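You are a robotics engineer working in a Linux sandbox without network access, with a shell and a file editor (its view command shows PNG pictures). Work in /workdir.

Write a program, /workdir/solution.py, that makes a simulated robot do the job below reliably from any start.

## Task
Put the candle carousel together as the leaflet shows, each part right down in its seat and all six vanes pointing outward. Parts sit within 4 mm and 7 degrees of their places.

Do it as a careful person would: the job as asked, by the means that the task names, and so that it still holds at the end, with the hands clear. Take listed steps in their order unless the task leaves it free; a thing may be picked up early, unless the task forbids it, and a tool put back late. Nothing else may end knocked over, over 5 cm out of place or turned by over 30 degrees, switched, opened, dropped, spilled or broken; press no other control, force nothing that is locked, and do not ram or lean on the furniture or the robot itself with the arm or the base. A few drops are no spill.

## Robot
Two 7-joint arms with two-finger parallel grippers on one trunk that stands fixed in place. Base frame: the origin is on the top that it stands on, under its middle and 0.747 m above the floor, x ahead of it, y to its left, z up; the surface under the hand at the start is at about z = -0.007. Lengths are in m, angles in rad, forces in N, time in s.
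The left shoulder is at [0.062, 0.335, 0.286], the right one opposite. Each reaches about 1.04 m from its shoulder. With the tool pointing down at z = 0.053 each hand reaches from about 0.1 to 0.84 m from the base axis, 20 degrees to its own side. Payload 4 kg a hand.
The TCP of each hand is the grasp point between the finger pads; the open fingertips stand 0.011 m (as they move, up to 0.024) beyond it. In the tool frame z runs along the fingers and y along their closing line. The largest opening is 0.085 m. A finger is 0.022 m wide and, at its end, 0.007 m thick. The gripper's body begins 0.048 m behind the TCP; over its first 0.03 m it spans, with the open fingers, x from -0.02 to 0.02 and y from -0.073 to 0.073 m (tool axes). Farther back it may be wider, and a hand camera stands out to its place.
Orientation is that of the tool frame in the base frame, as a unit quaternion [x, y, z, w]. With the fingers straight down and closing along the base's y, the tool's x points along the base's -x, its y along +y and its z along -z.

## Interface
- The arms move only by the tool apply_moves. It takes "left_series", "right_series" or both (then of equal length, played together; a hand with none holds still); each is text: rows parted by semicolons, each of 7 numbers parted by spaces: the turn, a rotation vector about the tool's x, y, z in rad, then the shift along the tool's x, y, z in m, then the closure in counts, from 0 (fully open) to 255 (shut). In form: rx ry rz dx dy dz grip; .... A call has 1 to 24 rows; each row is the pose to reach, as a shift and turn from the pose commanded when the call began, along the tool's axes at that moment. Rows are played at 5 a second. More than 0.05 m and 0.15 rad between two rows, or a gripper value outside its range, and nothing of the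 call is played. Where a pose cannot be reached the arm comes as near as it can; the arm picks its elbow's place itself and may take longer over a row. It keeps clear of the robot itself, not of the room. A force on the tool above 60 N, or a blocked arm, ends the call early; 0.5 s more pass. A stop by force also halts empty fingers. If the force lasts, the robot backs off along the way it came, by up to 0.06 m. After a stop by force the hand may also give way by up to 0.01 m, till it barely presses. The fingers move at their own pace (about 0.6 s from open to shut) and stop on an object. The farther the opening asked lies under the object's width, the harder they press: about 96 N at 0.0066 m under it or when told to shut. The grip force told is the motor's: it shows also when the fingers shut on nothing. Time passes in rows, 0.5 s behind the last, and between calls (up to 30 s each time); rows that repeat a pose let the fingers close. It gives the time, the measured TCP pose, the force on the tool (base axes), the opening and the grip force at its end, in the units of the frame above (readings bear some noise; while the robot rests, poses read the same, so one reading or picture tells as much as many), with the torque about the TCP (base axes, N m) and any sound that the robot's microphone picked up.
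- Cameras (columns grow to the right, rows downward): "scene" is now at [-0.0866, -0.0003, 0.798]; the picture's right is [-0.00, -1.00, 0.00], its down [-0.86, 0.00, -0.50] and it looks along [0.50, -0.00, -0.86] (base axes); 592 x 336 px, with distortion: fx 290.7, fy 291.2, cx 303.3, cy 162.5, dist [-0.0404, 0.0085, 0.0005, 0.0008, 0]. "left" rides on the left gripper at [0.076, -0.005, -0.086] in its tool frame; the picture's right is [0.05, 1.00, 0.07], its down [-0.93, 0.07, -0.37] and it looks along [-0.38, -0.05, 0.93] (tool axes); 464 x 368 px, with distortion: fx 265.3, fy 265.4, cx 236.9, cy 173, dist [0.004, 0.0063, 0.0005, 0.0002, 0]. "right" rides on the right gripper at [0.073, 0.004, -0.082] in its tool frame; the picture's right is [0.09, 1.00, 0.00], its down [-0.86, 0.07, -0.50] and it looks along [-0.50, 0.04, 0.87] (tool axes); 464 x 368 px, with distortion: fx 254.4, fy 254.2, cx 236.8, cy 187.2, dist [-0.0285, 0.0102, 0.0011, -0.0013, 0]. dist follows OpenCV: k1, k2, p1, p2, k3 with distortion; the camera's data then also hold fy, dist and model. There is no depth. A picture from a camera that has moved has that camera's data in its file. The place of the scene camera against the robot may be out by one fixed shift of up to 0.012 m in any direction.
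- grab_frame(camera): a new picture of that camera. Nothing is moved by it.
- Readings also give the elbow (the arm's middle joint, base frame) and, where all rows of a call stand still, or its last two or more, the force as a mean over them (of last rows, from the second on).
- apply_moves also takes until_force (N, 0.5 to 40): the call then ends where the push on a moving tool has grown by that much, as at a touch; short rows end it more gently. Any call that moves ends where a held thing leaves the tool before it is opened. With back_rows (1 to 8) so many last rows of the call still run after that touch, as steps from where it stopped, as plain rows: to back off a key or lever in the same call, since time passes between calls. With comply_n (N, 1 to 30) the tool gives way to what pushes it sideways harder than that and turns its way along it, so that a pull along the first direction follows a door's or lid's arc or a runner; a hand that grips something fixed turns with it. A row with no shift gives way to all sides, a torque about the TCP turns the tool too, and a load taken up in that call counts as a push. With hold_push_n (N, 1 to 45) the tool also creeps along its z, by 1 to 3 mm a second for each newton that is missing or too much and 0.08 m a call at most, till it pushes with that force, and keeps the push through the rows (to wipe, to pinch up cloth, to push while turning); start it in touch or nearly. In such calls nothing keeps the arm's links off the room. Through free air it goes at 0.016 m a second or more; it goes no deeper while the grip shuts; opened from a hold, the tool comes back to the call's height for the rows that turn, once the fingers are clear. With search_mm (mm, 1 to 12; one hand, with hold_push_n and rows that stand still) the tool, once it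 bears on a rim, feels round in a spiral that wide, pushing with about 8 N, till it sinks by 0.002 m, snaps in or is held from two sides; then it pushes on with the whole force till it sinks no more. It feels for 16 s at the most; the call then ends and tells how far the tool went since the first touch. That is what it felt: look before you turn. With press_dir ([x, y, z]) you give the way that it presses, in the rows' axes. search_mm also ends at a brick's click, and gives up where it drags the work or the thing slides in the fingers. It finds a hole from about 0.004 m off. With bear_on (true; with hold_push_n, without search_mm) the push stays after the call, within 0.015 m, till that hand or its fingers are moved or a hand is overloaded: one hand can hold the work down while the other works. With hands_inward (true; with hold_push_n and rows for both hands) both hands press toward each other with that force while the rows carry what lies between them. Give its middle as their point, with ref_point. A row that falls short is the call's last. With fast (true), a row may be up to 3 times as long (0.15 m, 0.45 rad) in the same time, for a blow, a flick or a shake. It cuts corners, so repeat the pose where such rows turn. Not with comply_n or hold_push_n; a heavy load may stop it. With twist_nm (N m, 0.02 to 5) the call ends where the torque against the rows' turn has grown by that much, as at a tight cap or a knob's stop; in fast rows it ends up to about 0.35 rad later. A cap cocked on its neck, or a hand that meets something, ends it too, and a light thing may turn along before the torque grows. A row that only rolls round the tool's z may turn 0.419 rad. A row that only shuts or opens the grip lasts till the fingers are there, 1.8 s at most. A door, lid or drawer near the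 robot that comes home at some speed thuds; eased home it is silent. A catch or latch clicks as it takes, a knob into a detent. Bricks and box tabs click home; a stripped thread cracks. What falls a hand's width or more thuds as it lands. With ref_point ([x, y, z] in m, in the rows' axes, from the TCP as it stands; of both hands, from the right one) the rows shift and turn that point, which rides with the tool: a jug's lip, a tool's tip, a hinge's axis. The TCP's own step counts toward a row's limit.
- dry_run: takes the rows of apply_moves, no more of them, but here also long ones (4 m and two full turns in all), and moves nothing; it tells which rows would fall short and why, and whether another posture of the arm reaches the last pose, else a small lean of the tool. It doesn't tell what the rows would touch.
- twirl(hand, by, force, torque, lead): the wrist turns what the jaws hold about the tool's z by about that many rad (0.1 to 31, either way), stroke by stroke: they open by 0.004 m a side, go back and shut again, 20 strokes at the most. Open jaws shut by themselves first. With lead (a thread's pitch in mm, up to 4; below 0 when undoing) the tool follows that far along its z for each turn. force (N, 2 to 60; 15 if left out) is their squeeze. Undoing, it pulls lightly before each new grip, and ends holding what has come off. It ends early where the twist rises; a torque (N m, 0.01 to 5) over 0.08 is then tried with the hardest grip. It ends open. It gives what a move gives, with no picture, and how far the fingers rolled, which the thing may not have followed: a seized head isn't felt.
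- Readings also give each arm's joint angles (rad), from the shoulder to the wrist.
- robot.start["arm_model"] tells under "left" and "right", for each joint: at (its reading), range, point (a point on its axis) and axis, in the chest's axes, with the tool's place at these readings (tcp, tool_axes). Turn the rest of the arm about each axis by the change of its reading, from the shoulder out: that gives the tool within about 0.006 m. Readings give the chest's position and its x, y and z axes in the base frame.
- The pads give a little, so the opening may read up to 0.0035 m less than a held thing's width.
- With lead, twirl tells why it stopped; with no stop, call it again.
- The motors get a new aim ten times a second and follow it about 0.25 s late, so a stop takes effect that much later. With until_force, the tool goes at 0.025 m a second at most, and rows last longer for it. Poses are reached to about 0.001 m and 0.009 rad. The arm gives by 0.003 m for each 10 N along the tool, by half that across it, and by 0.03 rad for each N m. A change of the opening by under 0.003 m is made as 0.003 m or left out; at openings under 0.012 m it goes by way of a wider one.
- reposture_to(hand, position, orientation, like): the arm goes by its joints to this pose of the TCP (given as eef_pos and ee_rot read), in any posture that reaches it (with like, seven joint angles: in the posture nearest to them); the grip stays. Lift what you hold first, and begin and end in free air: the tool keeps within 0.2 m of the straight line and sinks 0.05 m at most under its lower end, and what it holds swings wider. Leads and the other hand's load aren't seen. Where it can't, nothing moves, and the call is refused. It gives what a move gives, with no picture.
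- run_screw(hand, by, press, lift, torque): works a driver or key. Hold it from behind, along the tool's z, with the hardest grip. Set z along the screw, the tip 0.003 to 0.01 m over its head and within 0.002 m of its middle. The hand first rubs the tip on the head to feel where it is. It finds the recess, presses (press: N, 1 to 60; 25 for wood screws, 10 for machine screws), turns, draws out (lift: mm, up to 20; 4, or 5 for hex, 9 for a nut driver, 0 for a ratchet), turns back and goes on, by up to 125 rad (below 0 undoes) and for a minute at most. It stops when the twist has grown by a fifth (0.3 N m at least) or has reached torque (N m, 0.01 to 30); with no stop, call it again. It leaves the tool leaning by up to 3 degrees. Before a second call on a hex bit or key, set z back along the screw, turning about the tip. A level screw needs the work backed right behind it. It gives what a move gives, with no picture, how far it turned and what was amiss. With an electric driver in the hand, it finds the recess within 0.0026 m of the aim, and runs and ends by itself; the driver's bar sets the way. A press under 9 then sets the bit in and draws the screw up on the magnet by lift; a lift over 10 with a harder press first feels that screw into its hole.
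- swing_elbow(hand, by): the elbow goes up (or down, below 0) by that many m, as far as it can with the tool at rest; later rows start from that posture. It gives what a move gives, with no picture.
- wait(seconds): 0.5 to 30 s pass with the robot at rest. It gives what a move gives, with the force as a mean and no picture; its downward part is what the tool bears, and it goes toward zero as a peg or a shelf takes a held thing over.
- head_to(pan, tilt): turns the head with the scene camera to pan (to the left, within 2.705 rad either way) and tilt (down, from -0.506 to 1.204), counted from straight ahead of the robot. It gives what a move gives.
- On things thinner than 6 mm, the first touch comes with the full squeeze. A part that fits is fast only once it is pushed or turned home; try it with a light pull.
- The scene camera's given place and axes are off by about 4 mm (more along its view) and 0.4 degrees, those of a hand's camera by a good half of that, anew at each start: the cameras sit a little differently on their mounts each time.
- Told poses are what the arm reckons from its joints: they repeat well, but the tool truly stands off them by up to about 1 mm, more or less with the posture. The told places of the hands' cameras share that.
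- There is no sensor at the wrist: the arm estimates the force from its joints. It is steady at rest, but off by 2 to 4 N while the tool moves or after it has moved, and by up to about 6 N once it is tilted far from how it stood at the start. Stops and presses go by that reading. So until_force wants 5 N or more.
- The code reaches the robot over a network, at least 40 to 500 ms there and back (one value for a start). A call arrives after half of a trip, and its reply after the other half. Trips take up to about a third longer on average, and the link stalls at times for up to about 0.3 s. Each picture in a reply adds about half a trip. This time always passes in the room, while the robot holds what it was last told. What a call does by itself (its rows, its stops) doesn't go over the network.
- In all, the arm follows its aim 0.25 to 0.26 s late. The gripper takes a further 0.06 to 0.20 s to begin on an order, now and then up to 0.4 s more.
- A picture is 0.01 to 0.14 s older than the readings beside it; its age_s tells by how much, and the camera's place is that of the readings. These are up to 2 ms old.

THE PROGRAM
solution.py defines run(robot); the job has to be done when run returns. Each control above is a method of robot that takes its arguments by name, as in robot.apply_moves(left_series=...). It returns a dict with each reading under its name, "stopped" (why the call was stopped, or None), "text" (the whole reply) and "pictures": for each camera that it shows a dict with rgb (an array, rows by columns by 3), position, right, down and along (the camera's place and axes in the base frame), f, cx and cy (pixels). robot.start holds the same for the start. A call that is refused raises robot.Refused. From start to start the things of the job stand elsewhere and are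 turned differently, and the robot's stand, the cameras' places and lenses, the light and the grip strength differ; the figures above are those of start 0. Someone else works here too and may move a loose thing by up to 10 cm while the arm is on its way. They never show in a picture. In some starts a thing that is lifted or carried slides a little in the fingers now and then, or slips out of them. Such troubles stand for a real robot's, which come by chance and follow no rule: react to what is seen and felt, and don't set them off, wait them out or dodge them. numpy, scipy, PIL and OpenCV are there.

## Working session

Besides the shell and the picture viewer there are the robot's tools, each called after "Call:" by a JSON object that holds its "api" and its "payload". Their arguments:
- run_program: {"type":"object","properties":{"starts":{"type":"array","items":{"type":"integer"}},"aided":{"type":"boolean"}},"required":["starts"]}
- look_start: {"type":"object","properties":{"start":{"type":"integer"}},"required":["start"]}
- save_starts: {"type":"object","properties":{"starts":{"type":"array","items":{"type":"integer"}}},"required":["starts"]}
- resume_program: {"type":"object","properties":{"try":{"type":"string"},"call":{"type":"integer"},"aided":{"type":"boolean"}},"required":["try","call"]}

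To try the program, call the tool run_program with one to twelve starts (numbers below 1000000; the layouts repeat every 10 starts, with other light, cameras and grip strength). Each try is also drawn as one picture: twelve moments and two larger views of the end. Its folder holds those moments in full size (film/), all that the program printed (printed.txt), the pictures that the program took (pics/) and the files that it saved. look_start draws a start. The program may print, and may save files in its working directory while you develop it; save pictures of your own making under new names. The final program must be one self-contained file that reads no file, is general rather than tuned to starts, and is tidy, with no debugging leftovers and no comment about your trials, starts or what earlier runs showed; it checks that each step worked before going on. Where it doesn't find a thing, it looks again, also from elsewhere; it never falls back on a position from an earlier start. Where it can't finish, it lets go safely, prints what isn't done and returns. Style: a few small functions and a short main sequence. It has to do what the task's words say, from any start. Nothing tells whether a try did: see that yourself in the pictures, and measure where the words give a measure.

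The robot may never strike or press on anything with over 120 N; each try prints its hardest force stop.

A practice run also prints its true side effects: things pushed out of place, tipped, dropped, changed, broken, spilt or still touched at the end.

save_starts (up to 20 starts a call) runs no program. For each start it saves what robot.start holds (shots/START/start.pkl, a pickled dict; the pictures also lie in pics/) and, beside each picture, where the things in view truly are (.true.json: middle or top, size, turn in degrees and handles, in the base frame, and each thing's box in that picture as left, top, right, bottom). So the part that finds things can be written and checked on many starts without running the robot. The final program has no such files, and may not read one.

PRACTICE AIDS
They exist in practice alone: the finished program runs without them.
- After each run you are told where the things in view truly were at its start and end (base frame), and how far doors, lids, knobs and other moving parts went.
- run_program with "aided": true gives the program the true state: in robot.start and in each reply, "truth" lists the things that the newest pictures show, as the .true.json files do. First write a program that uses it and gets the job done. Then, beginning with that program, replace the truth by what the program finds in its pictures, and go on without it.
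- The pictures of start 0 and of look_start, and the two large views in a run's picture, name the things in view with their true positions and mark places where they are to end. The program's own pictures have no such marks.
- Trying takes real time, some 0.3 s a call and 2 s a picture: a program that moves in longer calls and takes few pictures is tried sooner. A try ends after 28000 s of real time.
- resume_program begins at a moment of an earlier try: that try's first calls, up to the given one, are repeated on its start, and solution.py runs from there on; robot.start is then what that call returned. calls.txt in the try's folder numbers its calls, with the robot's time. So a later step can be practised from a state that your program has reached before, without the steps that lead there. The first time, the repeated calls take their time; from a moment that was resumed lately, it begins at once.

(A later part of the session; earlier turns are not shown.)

View /workdir/v/a.png

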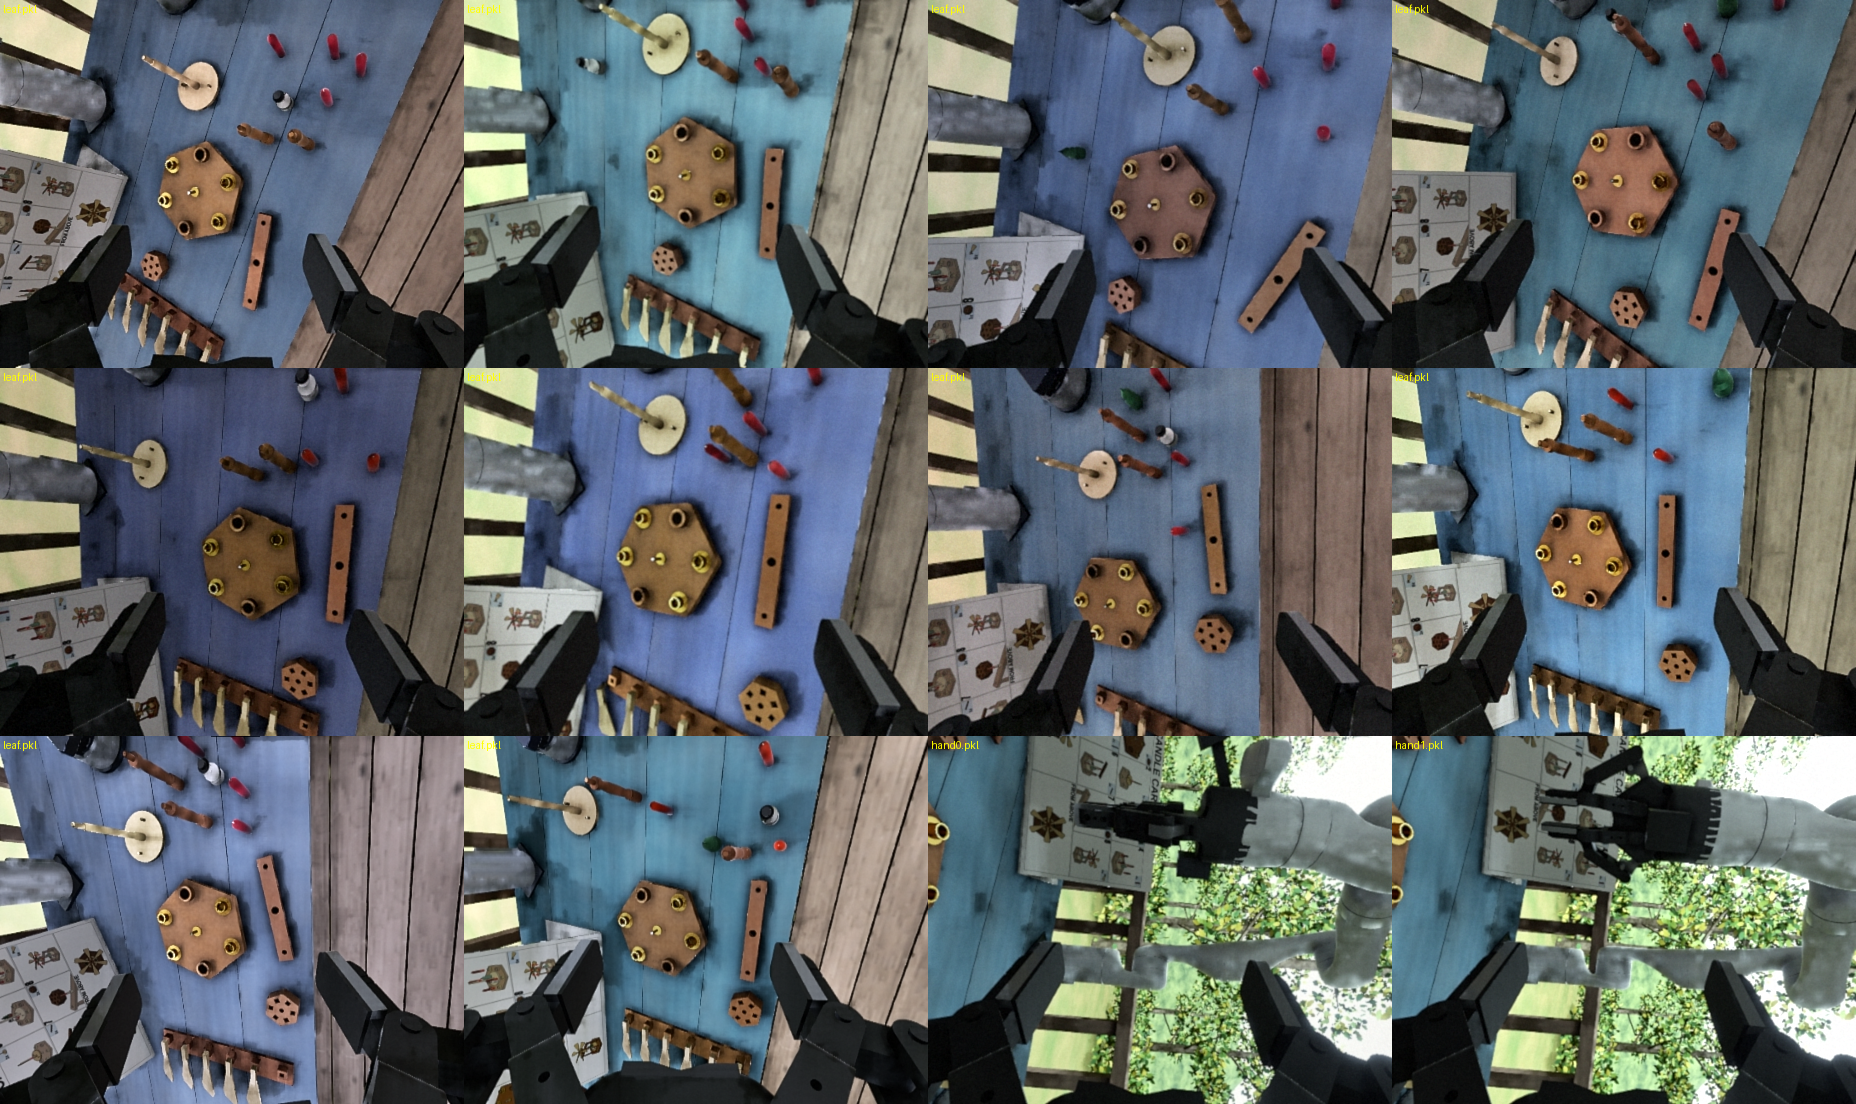

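View /workdir/v/b.png

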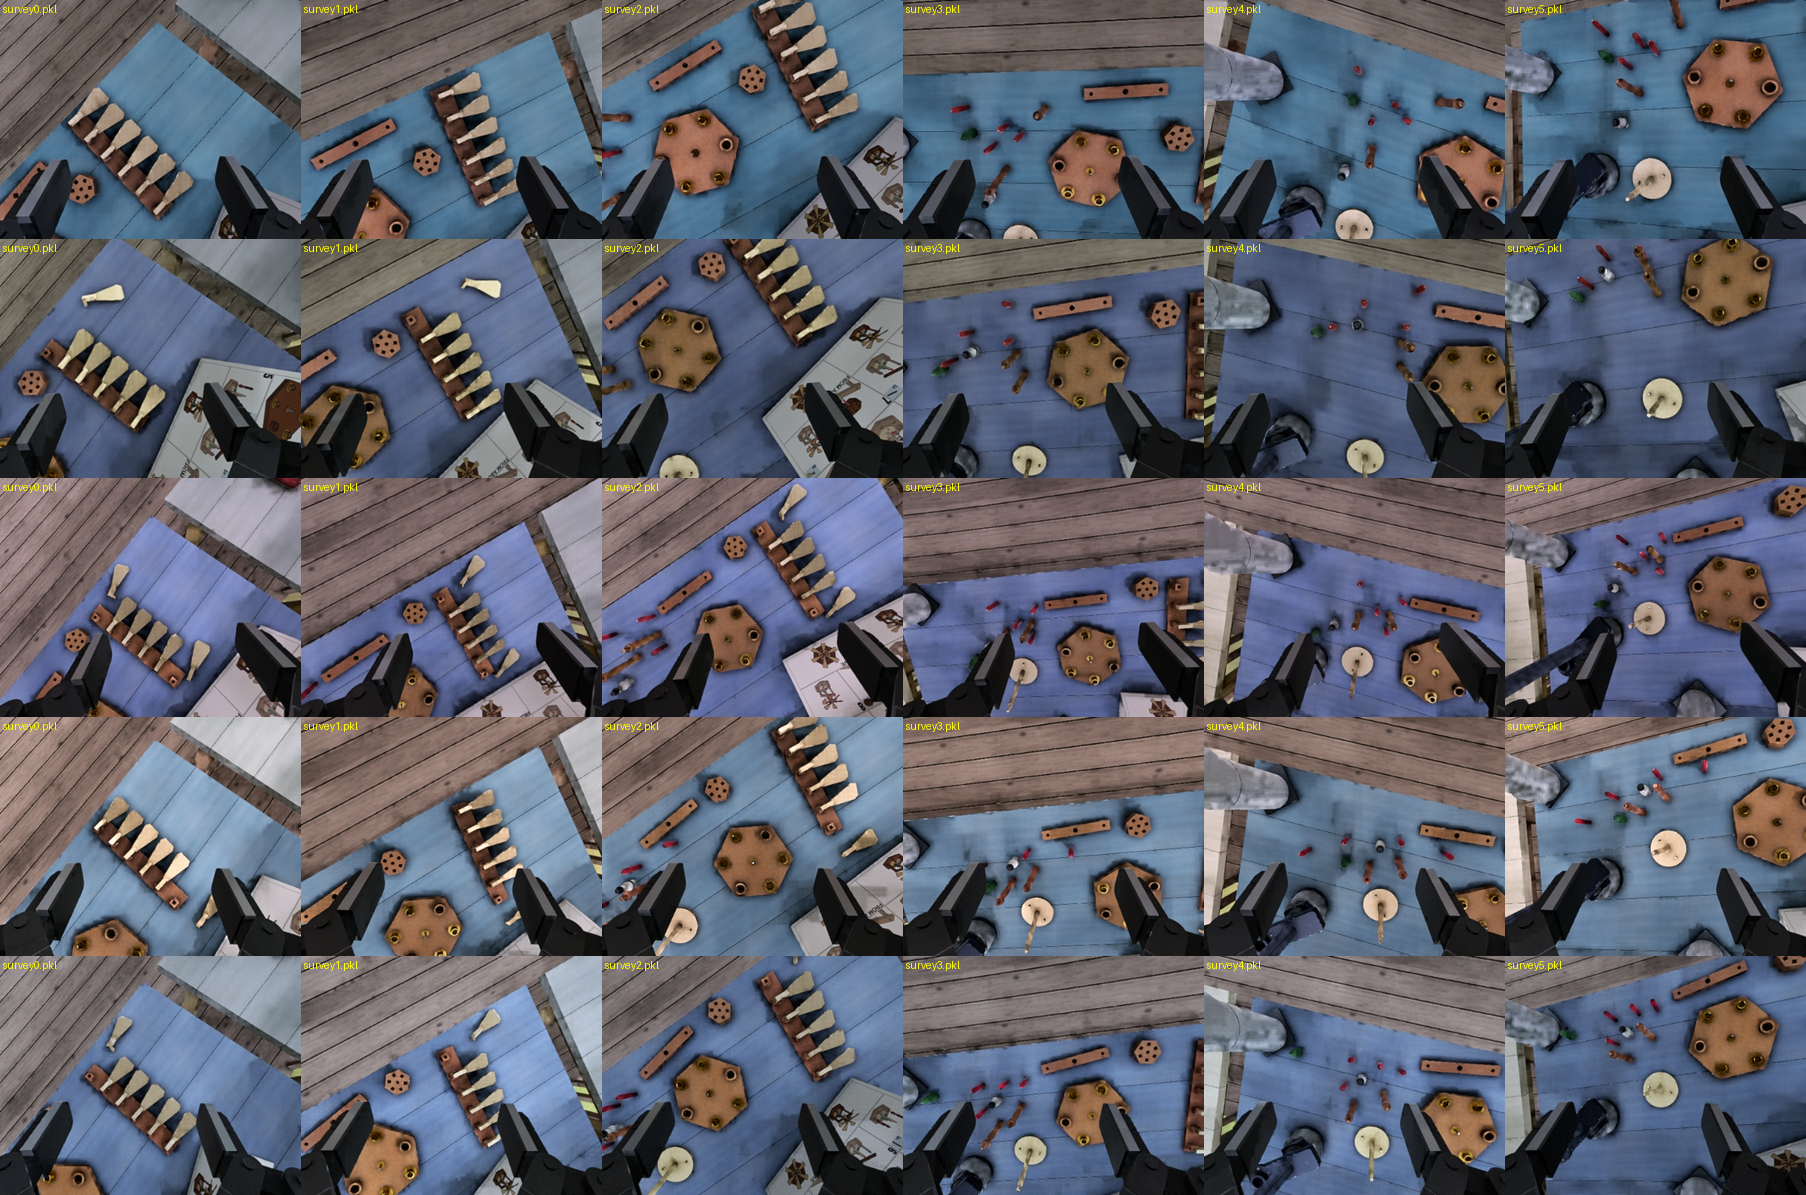

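```bash
cd /workdir && ls -la . src dev runs v | head -120 && cat src/10_geom.py
```

```text
.:
total 48
drwxr-xr-x  9 agent agent 4096 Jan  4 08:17 .
drwxr-xr-x 22 root  root  4096 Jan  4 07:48 ..
drwxr-xr-x  2 agent agent 4096 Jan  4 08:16 dev
drwxr-xr-x  2 agent agent 4096 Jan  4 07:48 pics
drwxr-xr-x 16 agent agent 4096 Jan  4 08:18 runs
drwxr-xr-x 22 agent agent 4096 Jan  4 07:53 shots
-rw-r--r--  1 agent agent 6922 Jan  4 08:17 solution.py
drwxr-xr-x  2 agent agent 4096 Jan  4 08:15 src
drwxr-xr-x  3 agent agent 4096 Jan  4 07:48 start0
drwxr-xr-x  2 agent agent 4096 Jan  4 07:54 v

dev:
total 44
drwxr-xr-x 2 agent agent 4096 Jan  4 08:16 .
drwxr-xr-x 9 agent agent 4096 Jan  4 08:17 ..
-rw-r--r-- 1 agent agent  605 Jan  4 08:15 cal1.py
-rw-r--r-- 1 agent agent 1010 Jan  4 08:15 cal2.py
-rw-r--r-- 1 agent agent 2193 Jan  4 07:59 kin.py
-rw-r--r-- 1 agent agent 2575 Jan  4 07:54 lib0.py
-rw-r--r-- 1 agent agent  814 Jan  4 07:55 mont.py
-rw-r--r-- 1 agent agent  278 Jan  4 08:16 mount1.pkl
-rw-r--r-- 1 agent agent 1763 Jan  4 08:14 rect.py
-rw-r--r-- 1 agent agent 5513 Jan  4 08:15 shapefit.py

runs:
total 64
drwxr-xr-x 16 agent agent 4096 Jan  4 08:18 .
drwxr-xr-x  9 agent agent 4096 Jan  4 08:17 ..
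drwxr-xr-x  3 agent agent 4096 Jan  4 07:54 002_start5
drwxr-xr-x  4 agent agent 4096 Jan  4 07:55 003_start1
drwxr-xr-x  4 agent agent 4096 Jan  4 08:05 004_start1
drwxr-xr-x  4 agent agent 4096 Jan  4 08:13 005_start1
drwxr-xr-x  4 agent agent 4096 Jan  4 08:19 006_start20
drwxr-xr-x  4 agent agent 4096 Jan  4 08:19 006_start21
drwxr-xr-x  4 agent agent 4096 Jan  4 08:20 006_start22
drwxr-xr-x  4 agent agent 4096 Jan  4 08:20 006_start23
drwxr-xr-x  4 agent agent 4096 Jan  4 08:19 006_start24
drwxr-xr-x  4 agent agent 4096 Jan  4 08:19 006_start25
drwxr-xr-x  4 agent agent 4096 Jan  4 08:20 006_start26
drwxr-xr-x  4 agent agent 4096 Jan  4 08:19 006_start27
drwxr-xr-x  4 agent agent 4096 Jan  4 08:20 006_start28
drwxr-xr-x  4 agent agent 4096 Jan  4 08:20 006_start29

src:
total 20
drwxr-xr-x 2 agent agent 4096 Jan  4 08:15 .
drwxr-xr-x 9 agent agent 4096 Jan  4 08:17 ..
-rw-r--r-- 1 agent agent 4800 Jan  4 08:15 10_geom.py
-rw-r--r-- 1 agent agent 4004 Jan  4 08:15 30_vision.py

v:
total 14884
drwxr-xr-x 2 agent agent    4096 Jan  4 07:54 .
drwxr-xr-x 9 agent agent    4096 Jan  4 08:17 ..
-rw-r--r-- 1 agent agent 3134977 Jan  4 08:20 a.png
-rw-r--r-- 1 agent agent 3330667 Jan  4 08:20 b.png
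-rw-r--r-- 1 agent agent 1168366 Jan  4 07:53 s0.png
-rw-r--r-- 1 agent agent 2525198 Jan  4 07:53 scenes0.png
-rw-r--r-- 1 agent agent 2481925 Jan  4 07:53 scenes1.png
-rw-r--r-- 1 agent agent 2580414 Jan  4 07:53 scenes2.png
"""Assembles the candle carousel with the right hand, guided by that hand's camera.

Every part has a solid model. Parts are found by colour and shape, measured by fitting the
model's outline to the pictures, and seated by a guarded push whose depth is checked.
"""
import itertools

import cv2
import numpy as np
from scipy import ndimage
from scipy.spatial import ConvexHull
from scipy.spatial.transform import Rotation

MM = 0.001
UP = np.array([0.0, 0.0, 1.0])


class Trouble(Exception):
    """A step did not work."""


# ---------------------------------------------------------------- geometry

def unit(v):
    return v / (np.linalg.norm(v, axis=-1, keepdims=True) + 1e-12)


def pose(at=(0, 0, 0), turn=(0, 0, 0)):
    T = np.eye(4)
    T[:3, :3], T[:3, 3] = cv2.Rodrigues(np.array(turn, float))[0], at
    return T


def yawed(angle, at=(0, 0, 0)):
    return pose(at, (0, 0, angle))


def inv(T):
    return np.linalg.inv(T)


def moved(T, points):
    return points @ T[:3, :3].T + T[:3, 3]


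def raised(T, height):
    return pose(UP * height) @ T


def turn_of(T):
    return Rotation.from_matrix(T[:3, :3]).as_rotvec()


def yaw_of(T):
    return np.arctan2(T[1, 0], T[0, 0])


def around(count):
    return np.arange(count) * 2 * np.pi / count


def ring(radius, z, x=0.0, y=0.0, sides=24, phase=0.0):
    a = around(sides) + phase
    return np.c_[x + radius * np.cos(a), y + radius * np.sin(a), np.full(sides, z)]


def lathe(*profile, **where):
    """Corners of a convex body of revolution, from (z, radius) pairs."""
    return np.vstack([ring(r, z, **where) for z, r in profile])


def box(xs, ys, zs):
    return np.array(list(itertools.product(xs, ys, zs)), float)


class Shape:
    """A union of convex solids with hole rims drawn on it; given in mm, kept in m."""

    def __init__(self, solids, rims=(), lower_rims=()):
        self.solids = [np.asarray(s) * MM for s in solids]
        self.corners = np.vstack(self.solids)
        hulls = [ConvexHull(s) for s in self.solids]
        planes = [np.unique(h.equations.round(7), axis=0) for h in hulls]
        self.planes = np.vstack(planes)
        self.firsts = np.cumsum([0] + [len(p) for p in planes[:-1]])
        edges = [(*np.delete(h.points[h.simplices[i]], k, 0), h.equations[i, :3], h.equations[j, :3])
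                 for h in hulls for (i, k), j in np.ndenumerate(h.neighbors)
                 if i < j and h.equations[i, :3] @ h.equations[j, :3] < 0.9999]
        for loops, face in ((rims, UP), (lower_rims, -UP)):
            edges += [(a * MM, b * MM, face, face) for r in loops for a, b in zip(r, np.roll(r, 1, 0))]
        marks = []
        for a, b, one, other in edges:
            count = max(1, round(np.linalg.norm(b - a) / (1.5 * MM)))
            marks += [(a + (b - a) * (k + 0.5) / count, unit(b - a), one, other) for k in range(count)]
        self.marks, self.along, self.one, self.other = np.array(marks).transpose(1, 0, 2)
        bend = (self.one * self.other).sum(1)
        self.sharp = (bend < 0.5) | (bend > 0.99999)

    def distance(self, points):
        """A lower bound of each point's distance from the shape, negative inside."""
        d = points @ self.planes[:, :3].T + self.planes[:, 3]
        return np.maximum.reduceat(d, self.firsts, axis=1).min(1)

    def hides(self, points, eye):
        """Whether the shape lies between each point and the eye."""
        at_point = points @ self.planes[:, :3].T + self.planes[:, 3] + 0.1 * MM
        slope = self.planes[:, :3] @ eye + self.planes[:, 3] - at_point + 1e-12
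        cut = -at_point / slope
        enter = np.maximum.reduceat(np.where(slope < 0, cut, 0), self.firsts, axis=1)
        leave = np.minimum.reduceat(np.where(slope > 0, cut, 1), self.firsts, axis=1)
        return (np.maximum(enter, 0) < np.minimum(leave, 1)).any(1)

    def outline(self, eye):
        """Indices of the marks that show as edges from the eye."""
        sight = eye - self.marks
        one, other = (self.one * sight).sum(1) > 0, (self.other * sight).sum(1) > 0
        picked = np.flatnonzero((one != other) | (one & self.sharp))
        return picked[~self.hides(self.marks[picked], eye)]


class Body:
    """A shape of some size at a pose in the base frame."""

    def __init__(self, shape, T, size=1.0, name=""):
        self.shape, self.T, self.size, self.name = shape, T, size, name

    @property
    def at(self):
        return self.T[:3, 3]

    def local(self, points):
        return (points - self.at) @ self.T[:3, :3] / self.size

    def world(self, points):
        return moved(self.T, points * self.size)

    def distance(self, points):
        return self.shape.distance(self.local(points)) * self.size

    def hides(self, points, eye):
        return self.shape.hides(self.local(points), self.local(eye))
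```

```bash
cd /workdir && cat src/30_vision.py && cat dev/shapefit.py && cat dev/cal2.py
```

```text
# ---------------------------------------------------------------- measuring by outlines

class View:
    """A picture of the hand's camera. `mount` corrects the camera's stated pose."""

    def __init__(self, picture, mount, hand):
        self.rgb, self.mount, self.hand = picture["rgb"], mount, hand
        axes = np.array([picture["right"], picture["down"], picture["along"]]).T
        self.stated = pose(picture["position"], Rotation.from_matrix(axes).as_rotvec())
        self.focal = np.array([picture["f"], picture.get("fy", picture["f"])])
        self.centre = np.array([picture["cx"], picture["cy"]])
        self.dist = picture.get("dist", np.zeros(5))
        mix = np.float32([[0.3, 0.5, 0.2], [0.6, 0, -0.6], [0.35, -0.7, 0.35]])
        fine = cv2.resize(np.float32(self.rgb) @ mix.T, None, fx=2, fy=2, interpolation=cv2.INTER_CUBIC)
        fine = cv2.GaussianBlur(fine, (0, 0), 1.0)
        gx, gy = (cv2.Sobel(fine, -1, *d, scale=0.25) for d in ((1, 0), (0, 1)))
        light = cv2.GaussianBlur(fine[..., 0], (0, 0), 10) + 40
        self.slopes = np.dstack([(a * b).sum(2) / light ** 2 for a, b in ((gx, gx), (gx, gy), (gy, gy))])

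    @property
    def T(self):
        return self.stated @ self.mount

    @property
    def eye(self):
        return self.T[:3, 3]

    def project(self, points):
        q = moved(inv(self.T), points)
        x, y = (np.clip(q[..., k] / np.maximum(q[..., 2], 1e-4), -1.6, 1.6) for k in (0, 1))
        k1, k2, p1, p2 = self.dist[:4]
        r = x * x + y * y
        gain = 1 + k1 * r + k2 * r * r + 2 * (p1 * y + p2 * x)
        return np.stack([x * gain + p2 * r, y * gain + p1 * r], -1) * self.focal + self.centre

    def shows(self, points, others=()):
        """Which points lie in the picture with nothing in front of them."""
        uv = self.project(points)
        seen = ((uv > 3) & (uv < np.array(self.rgb.shape[1::-1]) - 4)).all(1)
        for body in (self.hand, *others):
            bounds = self.project(body.world(body.shape.corners))
            near = seen & ((uv > bounds.min(0)) & (uv < bounds.max(0))).all(1)
            if near.any():
                seen[near] = ~body.hides(points[near], self.eye)
        return seen

    def outline(self, body, others=()):
        """A body's visible edge points, their normals in the picture and the pixels per metre."""
        index = body.shape.outline(body.local(self.eye))
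        index = index[self.shows(body.world(body.shape.marks[index]), [b for b in others if b is not body])]
        points = body.world(body.shape.marks[index])
        gain = (self.project(points[:, None] + 1e-5 * np.eye(3)) - self.project(points)[:, None]) / 1e-5
        along = np.einsum("nk,nkj->nj", body.shape.along[index] @ body.T[:3, :3].T, gain)
        return points, unit(along[:, ::-1] * [1, -1]), gain

    def contrast(self, uv, normal):
        """Strength of the edges across `normal` (n, 2) at the pixels `uv` (n, m, 2)."""
        xx, xy, yy = cv2.remap(self.slopes, np.float32(uv * 2 + 0.5), None, cv2.INTER_LINEAR).transpose(2, 0, 1)
        a, b = np.float32(normal.T[:, :, None])
        across = np.maximum(a * a * xx + 2 * a * b * xy + b * b * yy, 0)
        return np.maximum(np.sqrt(across) - np.sqrt(np.maximum(xx + yy - across, 0)), 0)

    def nearest_edges(self, uv, normal, reach):
        """Distance in pixels from each point to the best edge along its normal, and its weight."""
        steps = np.arange(-reach - 0.5, reach + 0.6, 0.5)
        s = self.contrast(uv[:, None] + steps[:, None] * normal[:, None], normal)
        peaks = (s[:, 1:-1] > s[:, :-2]) & (s[:, 1:-1] >= s[:, 2:])
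        best = (peaks * s[:, 1:-1] * np.exp(-2 * (steps[1:-1] / reach) ** 2)).argmax(1)
        before, top, after = (s[np.arange(len(s)), best + k] for k in range(3))
        shift = 0.25 * (after - before) / np.maximum(2 * top - before - after, 1e-6)
        return steps[best + 1] + np.clip(shift, -0.5, 0.5), peaks.any(1) * top ** 2 / (top ** 2 + FAINT ** 2)


FAINT = 0.04
import pickle,glob,json
from scipy.spatial import cKDTree
exec(open('src/10_geom.py').read()); exec(open('src/30_vision.py').read())
np.set_printoptions(precision=2,suppress=True,linewidth=200)
def hand_shape(gap):
    g=gap/MM/2; tip=24-13*(gap/0.085)**2
    pad=box((-12.5,12.5),(g-.5,g+9),(tip-40,tip+1.5)); link=np.vstack([box((-10,10),(g+5,g+16),(tip-4,)),box((-21,21),(g+3,g+35),(tip-40,)),box((-21,21),(3,73),(-60,))])
    return Shape([s*[1,m,1] for s in (pad,link) for m in (1,-1)]+[box((-22,22),(-73,73),(-80,-46))])
def loadview(f,mount,gap,M):
    pic=list(pickle.load(open(f,'rb'))['pictures'].values())[0]
    v=View(pic,mount,None); v.hand=Body(hand_shape(gap),v.stated@inv(M)); v.name=f; return v
def mountof(st,side):
    o=pickle.load(open(f'shots/{st}/start.pkl','rb')); v=View(o['pictures'][side],np.eye(4),None)
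    return inv(pose(o[side+'_eef_pos'],Rotation.from_quat(o[side+'_ee_rot']).as_rotvec()))@v.stated
def shapefit(items,views,mount,camfree=True,off=0.4*MM,its=(8,6,4,3,3,2,2,2),shape_from=2,others=()):
    # items: list of (maker, params, freekeys, [(Body, sigma6)])
    bodies=[b for it in items for b,_ in it[3]]; V=len(views); offs=np.zeros((V,3)); st0=[v.stated.copy() for v in views]; cam=np.zeros(7); f0=[v.focal.copy() for v in views]
    for n,reach in enumerate(its):
        sig=[*([3*MM]*3+[0.005]*3+[0.003] if camfree else [1e-8]*7),*[off]*(3*V)]; cur=[*cam,*offs.ravel()]; idx=[]
        for mk,P,keys,bs in items:
            k0=len(sig); sig+=[1.0 if n>=shape_from else 1e-6]*len(keys); b0=len(sig)
            for b,s in bs: sig+=list(np.array(s)+1e-8)
            idx.append((k0,b0))
        N=len(sig); cur=np.r_[cur,np.zeros(N-len(cur))]; H=np.diag(1/np.array(sig)**2); g=-H@cur; rs=[]
        for (mk,P,keys,bs),(k0,b0) in zip(items,idx):
            sh=mk(**P); alt=[mk(**{**P,k:P[k]+0.01}).marks for k in keys]; trees=[cKDTree(a) for a in alt]
            for j,(b,s) in enumerate(bs):
                b.shape=sh
                for vi,v in enumerate(views):
                    pts,nrm,gain=v.outline(b,bodies+list(others))
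                    if len(pts)<5: continue
                    r,w=v.nearest_edges(v.project(pts),nrm,reach); G=np.einsum('nkj,nj->nk',gain,nrm); w=w/(1+(r/(reach/4))**2)**2
                    J=np.zeros((len(r),N)); R=v.T[:3,:3]; J[:,:3]=-G@R; J[:,3:6]=-np.cross(pts-v.eye,G)@R; J[:,6]=((v.project(pts)-v.centre)*nrm).sum(1); J[:,7+3*vi:10+3*vi]=-G
                    loc=b.local(pts)
                    for k,(a,t) in enumerate(zip(alt,trees)):
                        dd,ii=t.query(loc); J[:,k0+k]=(((a[ii]-loc)@b.T[:3,:3].T)*G).sum(1)/0.01*(dd<.2*MM)
                    J[:,b0+6*j:b0+6*j+3]=G; J[:,b0+6*j+3:b0+6*j+6]=np.cross(pts-b.at,G)
                    H+=J.T@(J*w[:,None]); g+=J.T@(w*r); rs.append(np.abs(r))
        d=np.linalg.solve(H,g); C=np.sqrt(np.diag(inv(H))); cam+=d[:7]; mount[:]=mount@pose(d[:3],d[3:6]); offs+=d[7:7+3*V].reshape(V,3)
        for v,s,o,f in zip(views,st0,offs,f0): v.stated=pose(o)@s; v.focal=f*(1+cam[6])
        for (mk,P,keys,bs),(k0,b0) in zip(items,idx):
            for k,key in enumerate(keys): P[key]+=np.clip(d[k0+k],-1.5,1.5)
            for j,(b,s) in enumerate(bs):
                e=d[b0+6*j:b0+6*j+6]; b.T=pose(b.at+e[:3],e[3:])@pose(-b.at)@b.T; b.shape=mk(**P)
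    print('median res',np.median(np.concatenate(rs)),'mount',mount[:3,3]/MM,turn_of(mount)*1000,'f',cam[6]); print('offs rms',np.sqrt((offs**2).mean(0))/MM,np.abs(offs).max(0)/MM)
    for (mk,P,keys,bs),(k0,b0) in zip(items,idx):
        print(mk.__name__,', '.join(f'{k}={P[k]:.2f}' for k in P))
        for b,_ in bs: print('   ',b.at/MM,np.degrees(Rotation.from_matrix(b.T[:3,:3]).as_euler('ZYX')))
def overlay(v,bodies,k=3,crop=None):
    im=cv2.resize((255*(v.rgb/255)**.75).astype('u1'),None,fx=k,fy=k,interpolation=cv2.INTER_CUBIC); al=[]
    for b in bodies:
        uv=(v.project(v.outline(b,bodies)[0])+.5)*k-.5; al.append(uv)
        for u in uv.round().astype(int): im[u[1],u[0]]=(0,255,255); im[u[1],u[0]+1]=(0,255,255)
    if crop:
        c=np.vstack(al[:1]); c=((c.min(0)+c.max(0))/2).astype(int) if len(c) else np.array(im.shape[1::-1])//2; c=np.clip(c,np.array(crop)//2,np.array(im.shape[1::-1])-np.array(crop)//2)
        im=im[c[1]-crop[1]//2:c[1]+crop[1]//2,c[0]-crop[0]//2:c[0]+crop[0]//2]
    return im
def grid(ims,cols,out):
    h=max(i.shape[0] for i in ims); w=max(i.shape[1] for i in ims); im=np.zeros((h*-(-len(ims)//cols),w*cols,3),'u1')
    for k,i in enumerate(ims): im[k//cols*h:k//cols*h+i.shape[0],k%cols*w:k%cols*w+i.shape[1]]=i
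    cv2.imwrite(out,im[...,::-1])
FLAT=[.02,.02,0,0,0,.3]; FLATZ=[.02,.02,.02,0,0,.3]
def base(R,h,sr,so,si,sh,cr,co,ci,ch,dr,dh,wr,wh,pr,ph):
    hexa=lathe((0,R),(h,R),sides=6); S=[hexa]; rims=[]
    for k,a in enumerate(around(6)):
        if k%3==0: w=dict(x=sr*np.cos(a),y=sr*np.sin(a)); S.append(lathe((h-2,so),(sh,so),**w)); rims.append(ring(si,sh,**w))
        else: w=dict(x=cr*np.cos(a),y=cr*np.sin(a)); S+=[lathe((h-2,co),(ch,co),**w),lathe((h-2,dr),(dh,dr),**w)]; rims.append(ring(ci,ch,**w))
    S+=[lathe((h-2,wr),(wh,wr)),lathe((h-2,pr),(ph-1,pr),(ph,pr-1),sides=12)]
    return Shape(S,rims)
def hub(R,h,cr,hr,w):
    sq=np.array([[hr-w,-w,h],[hr+w,-w,h],[hr+w,w,h],[hr-w,w,h]])
    return Shape([lathe((0,R),(h,R),sides=6,phase=np.pi/6)],[ring(cr,h,sides=16)]+[moved(yawed(a),sq) for a in around(6)])
def beam(L,w,h,cr,er,ex):
    return Shape([box((-L,L),(-w,w),(0,h))],[ring(cr,h),ring(er,h,ex,sides=16),ring(er,h,-ex,sides=16)])
exec(open('dev/shapefit.py').read())
M=mountof(1,'right'); mount=np.eye(4)
views=[loadview(f,mount,0.085,M) for f in sorted(glob.glob('runs/005_start1/base*.pkl'))+['runs/005_start1/hub_top.pkl','runs/003_start1/hub.pkl','runs/003_start1/beam.pkl']]+[loadview('runs/005_start1/beam_top.pkl',mount,0.045,M)]
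Pb=dict(R=103.9,h=16,sr=75,so=14.5,si=10.5,sh=32,cr=77,co=10,ci=7.3,ch=32,dr=16,dh=18,wr=9.5,wh=18.5,pr=2.5,ph=41)
Ph=dict(R=32.3,h=25,cr=4,hr=19,w=4.2); Pm=dict(L=90.5,w=12.5,h=11.5,cr=6.3,er=4,ex=75)
B=Body(base(**Pb),yawed(np.radians(146),(.416,-.053,-.0024))); Hh=Body(hub(**Ph),yawed(np.radians(-47),(.528,-.196,-.0024))); Bm=Body(beam(**Pm),yawed(np.radians(143),(.538,.043,-.0024)))
items=[(base,Pb,[k for k in Pb if k not in('ph',)],[(B,FLAT)]),(hub,Ph,list(Ph),[(Hh,FLAT)]),(beam,Pm,list(Pm),[(Bm,FLAT)])]
shapefit(items,views,mount,its=(10,8,8,6,6,4,4,3,3,2,2,2),shape_from=3)
pickle.dump(mount,open('dev/mount1.pkl','wb'))
grid([overlay(views[i],[B,Hh,Bm],2) for i in (2,7,8,9)],2,'v/a.png')
```

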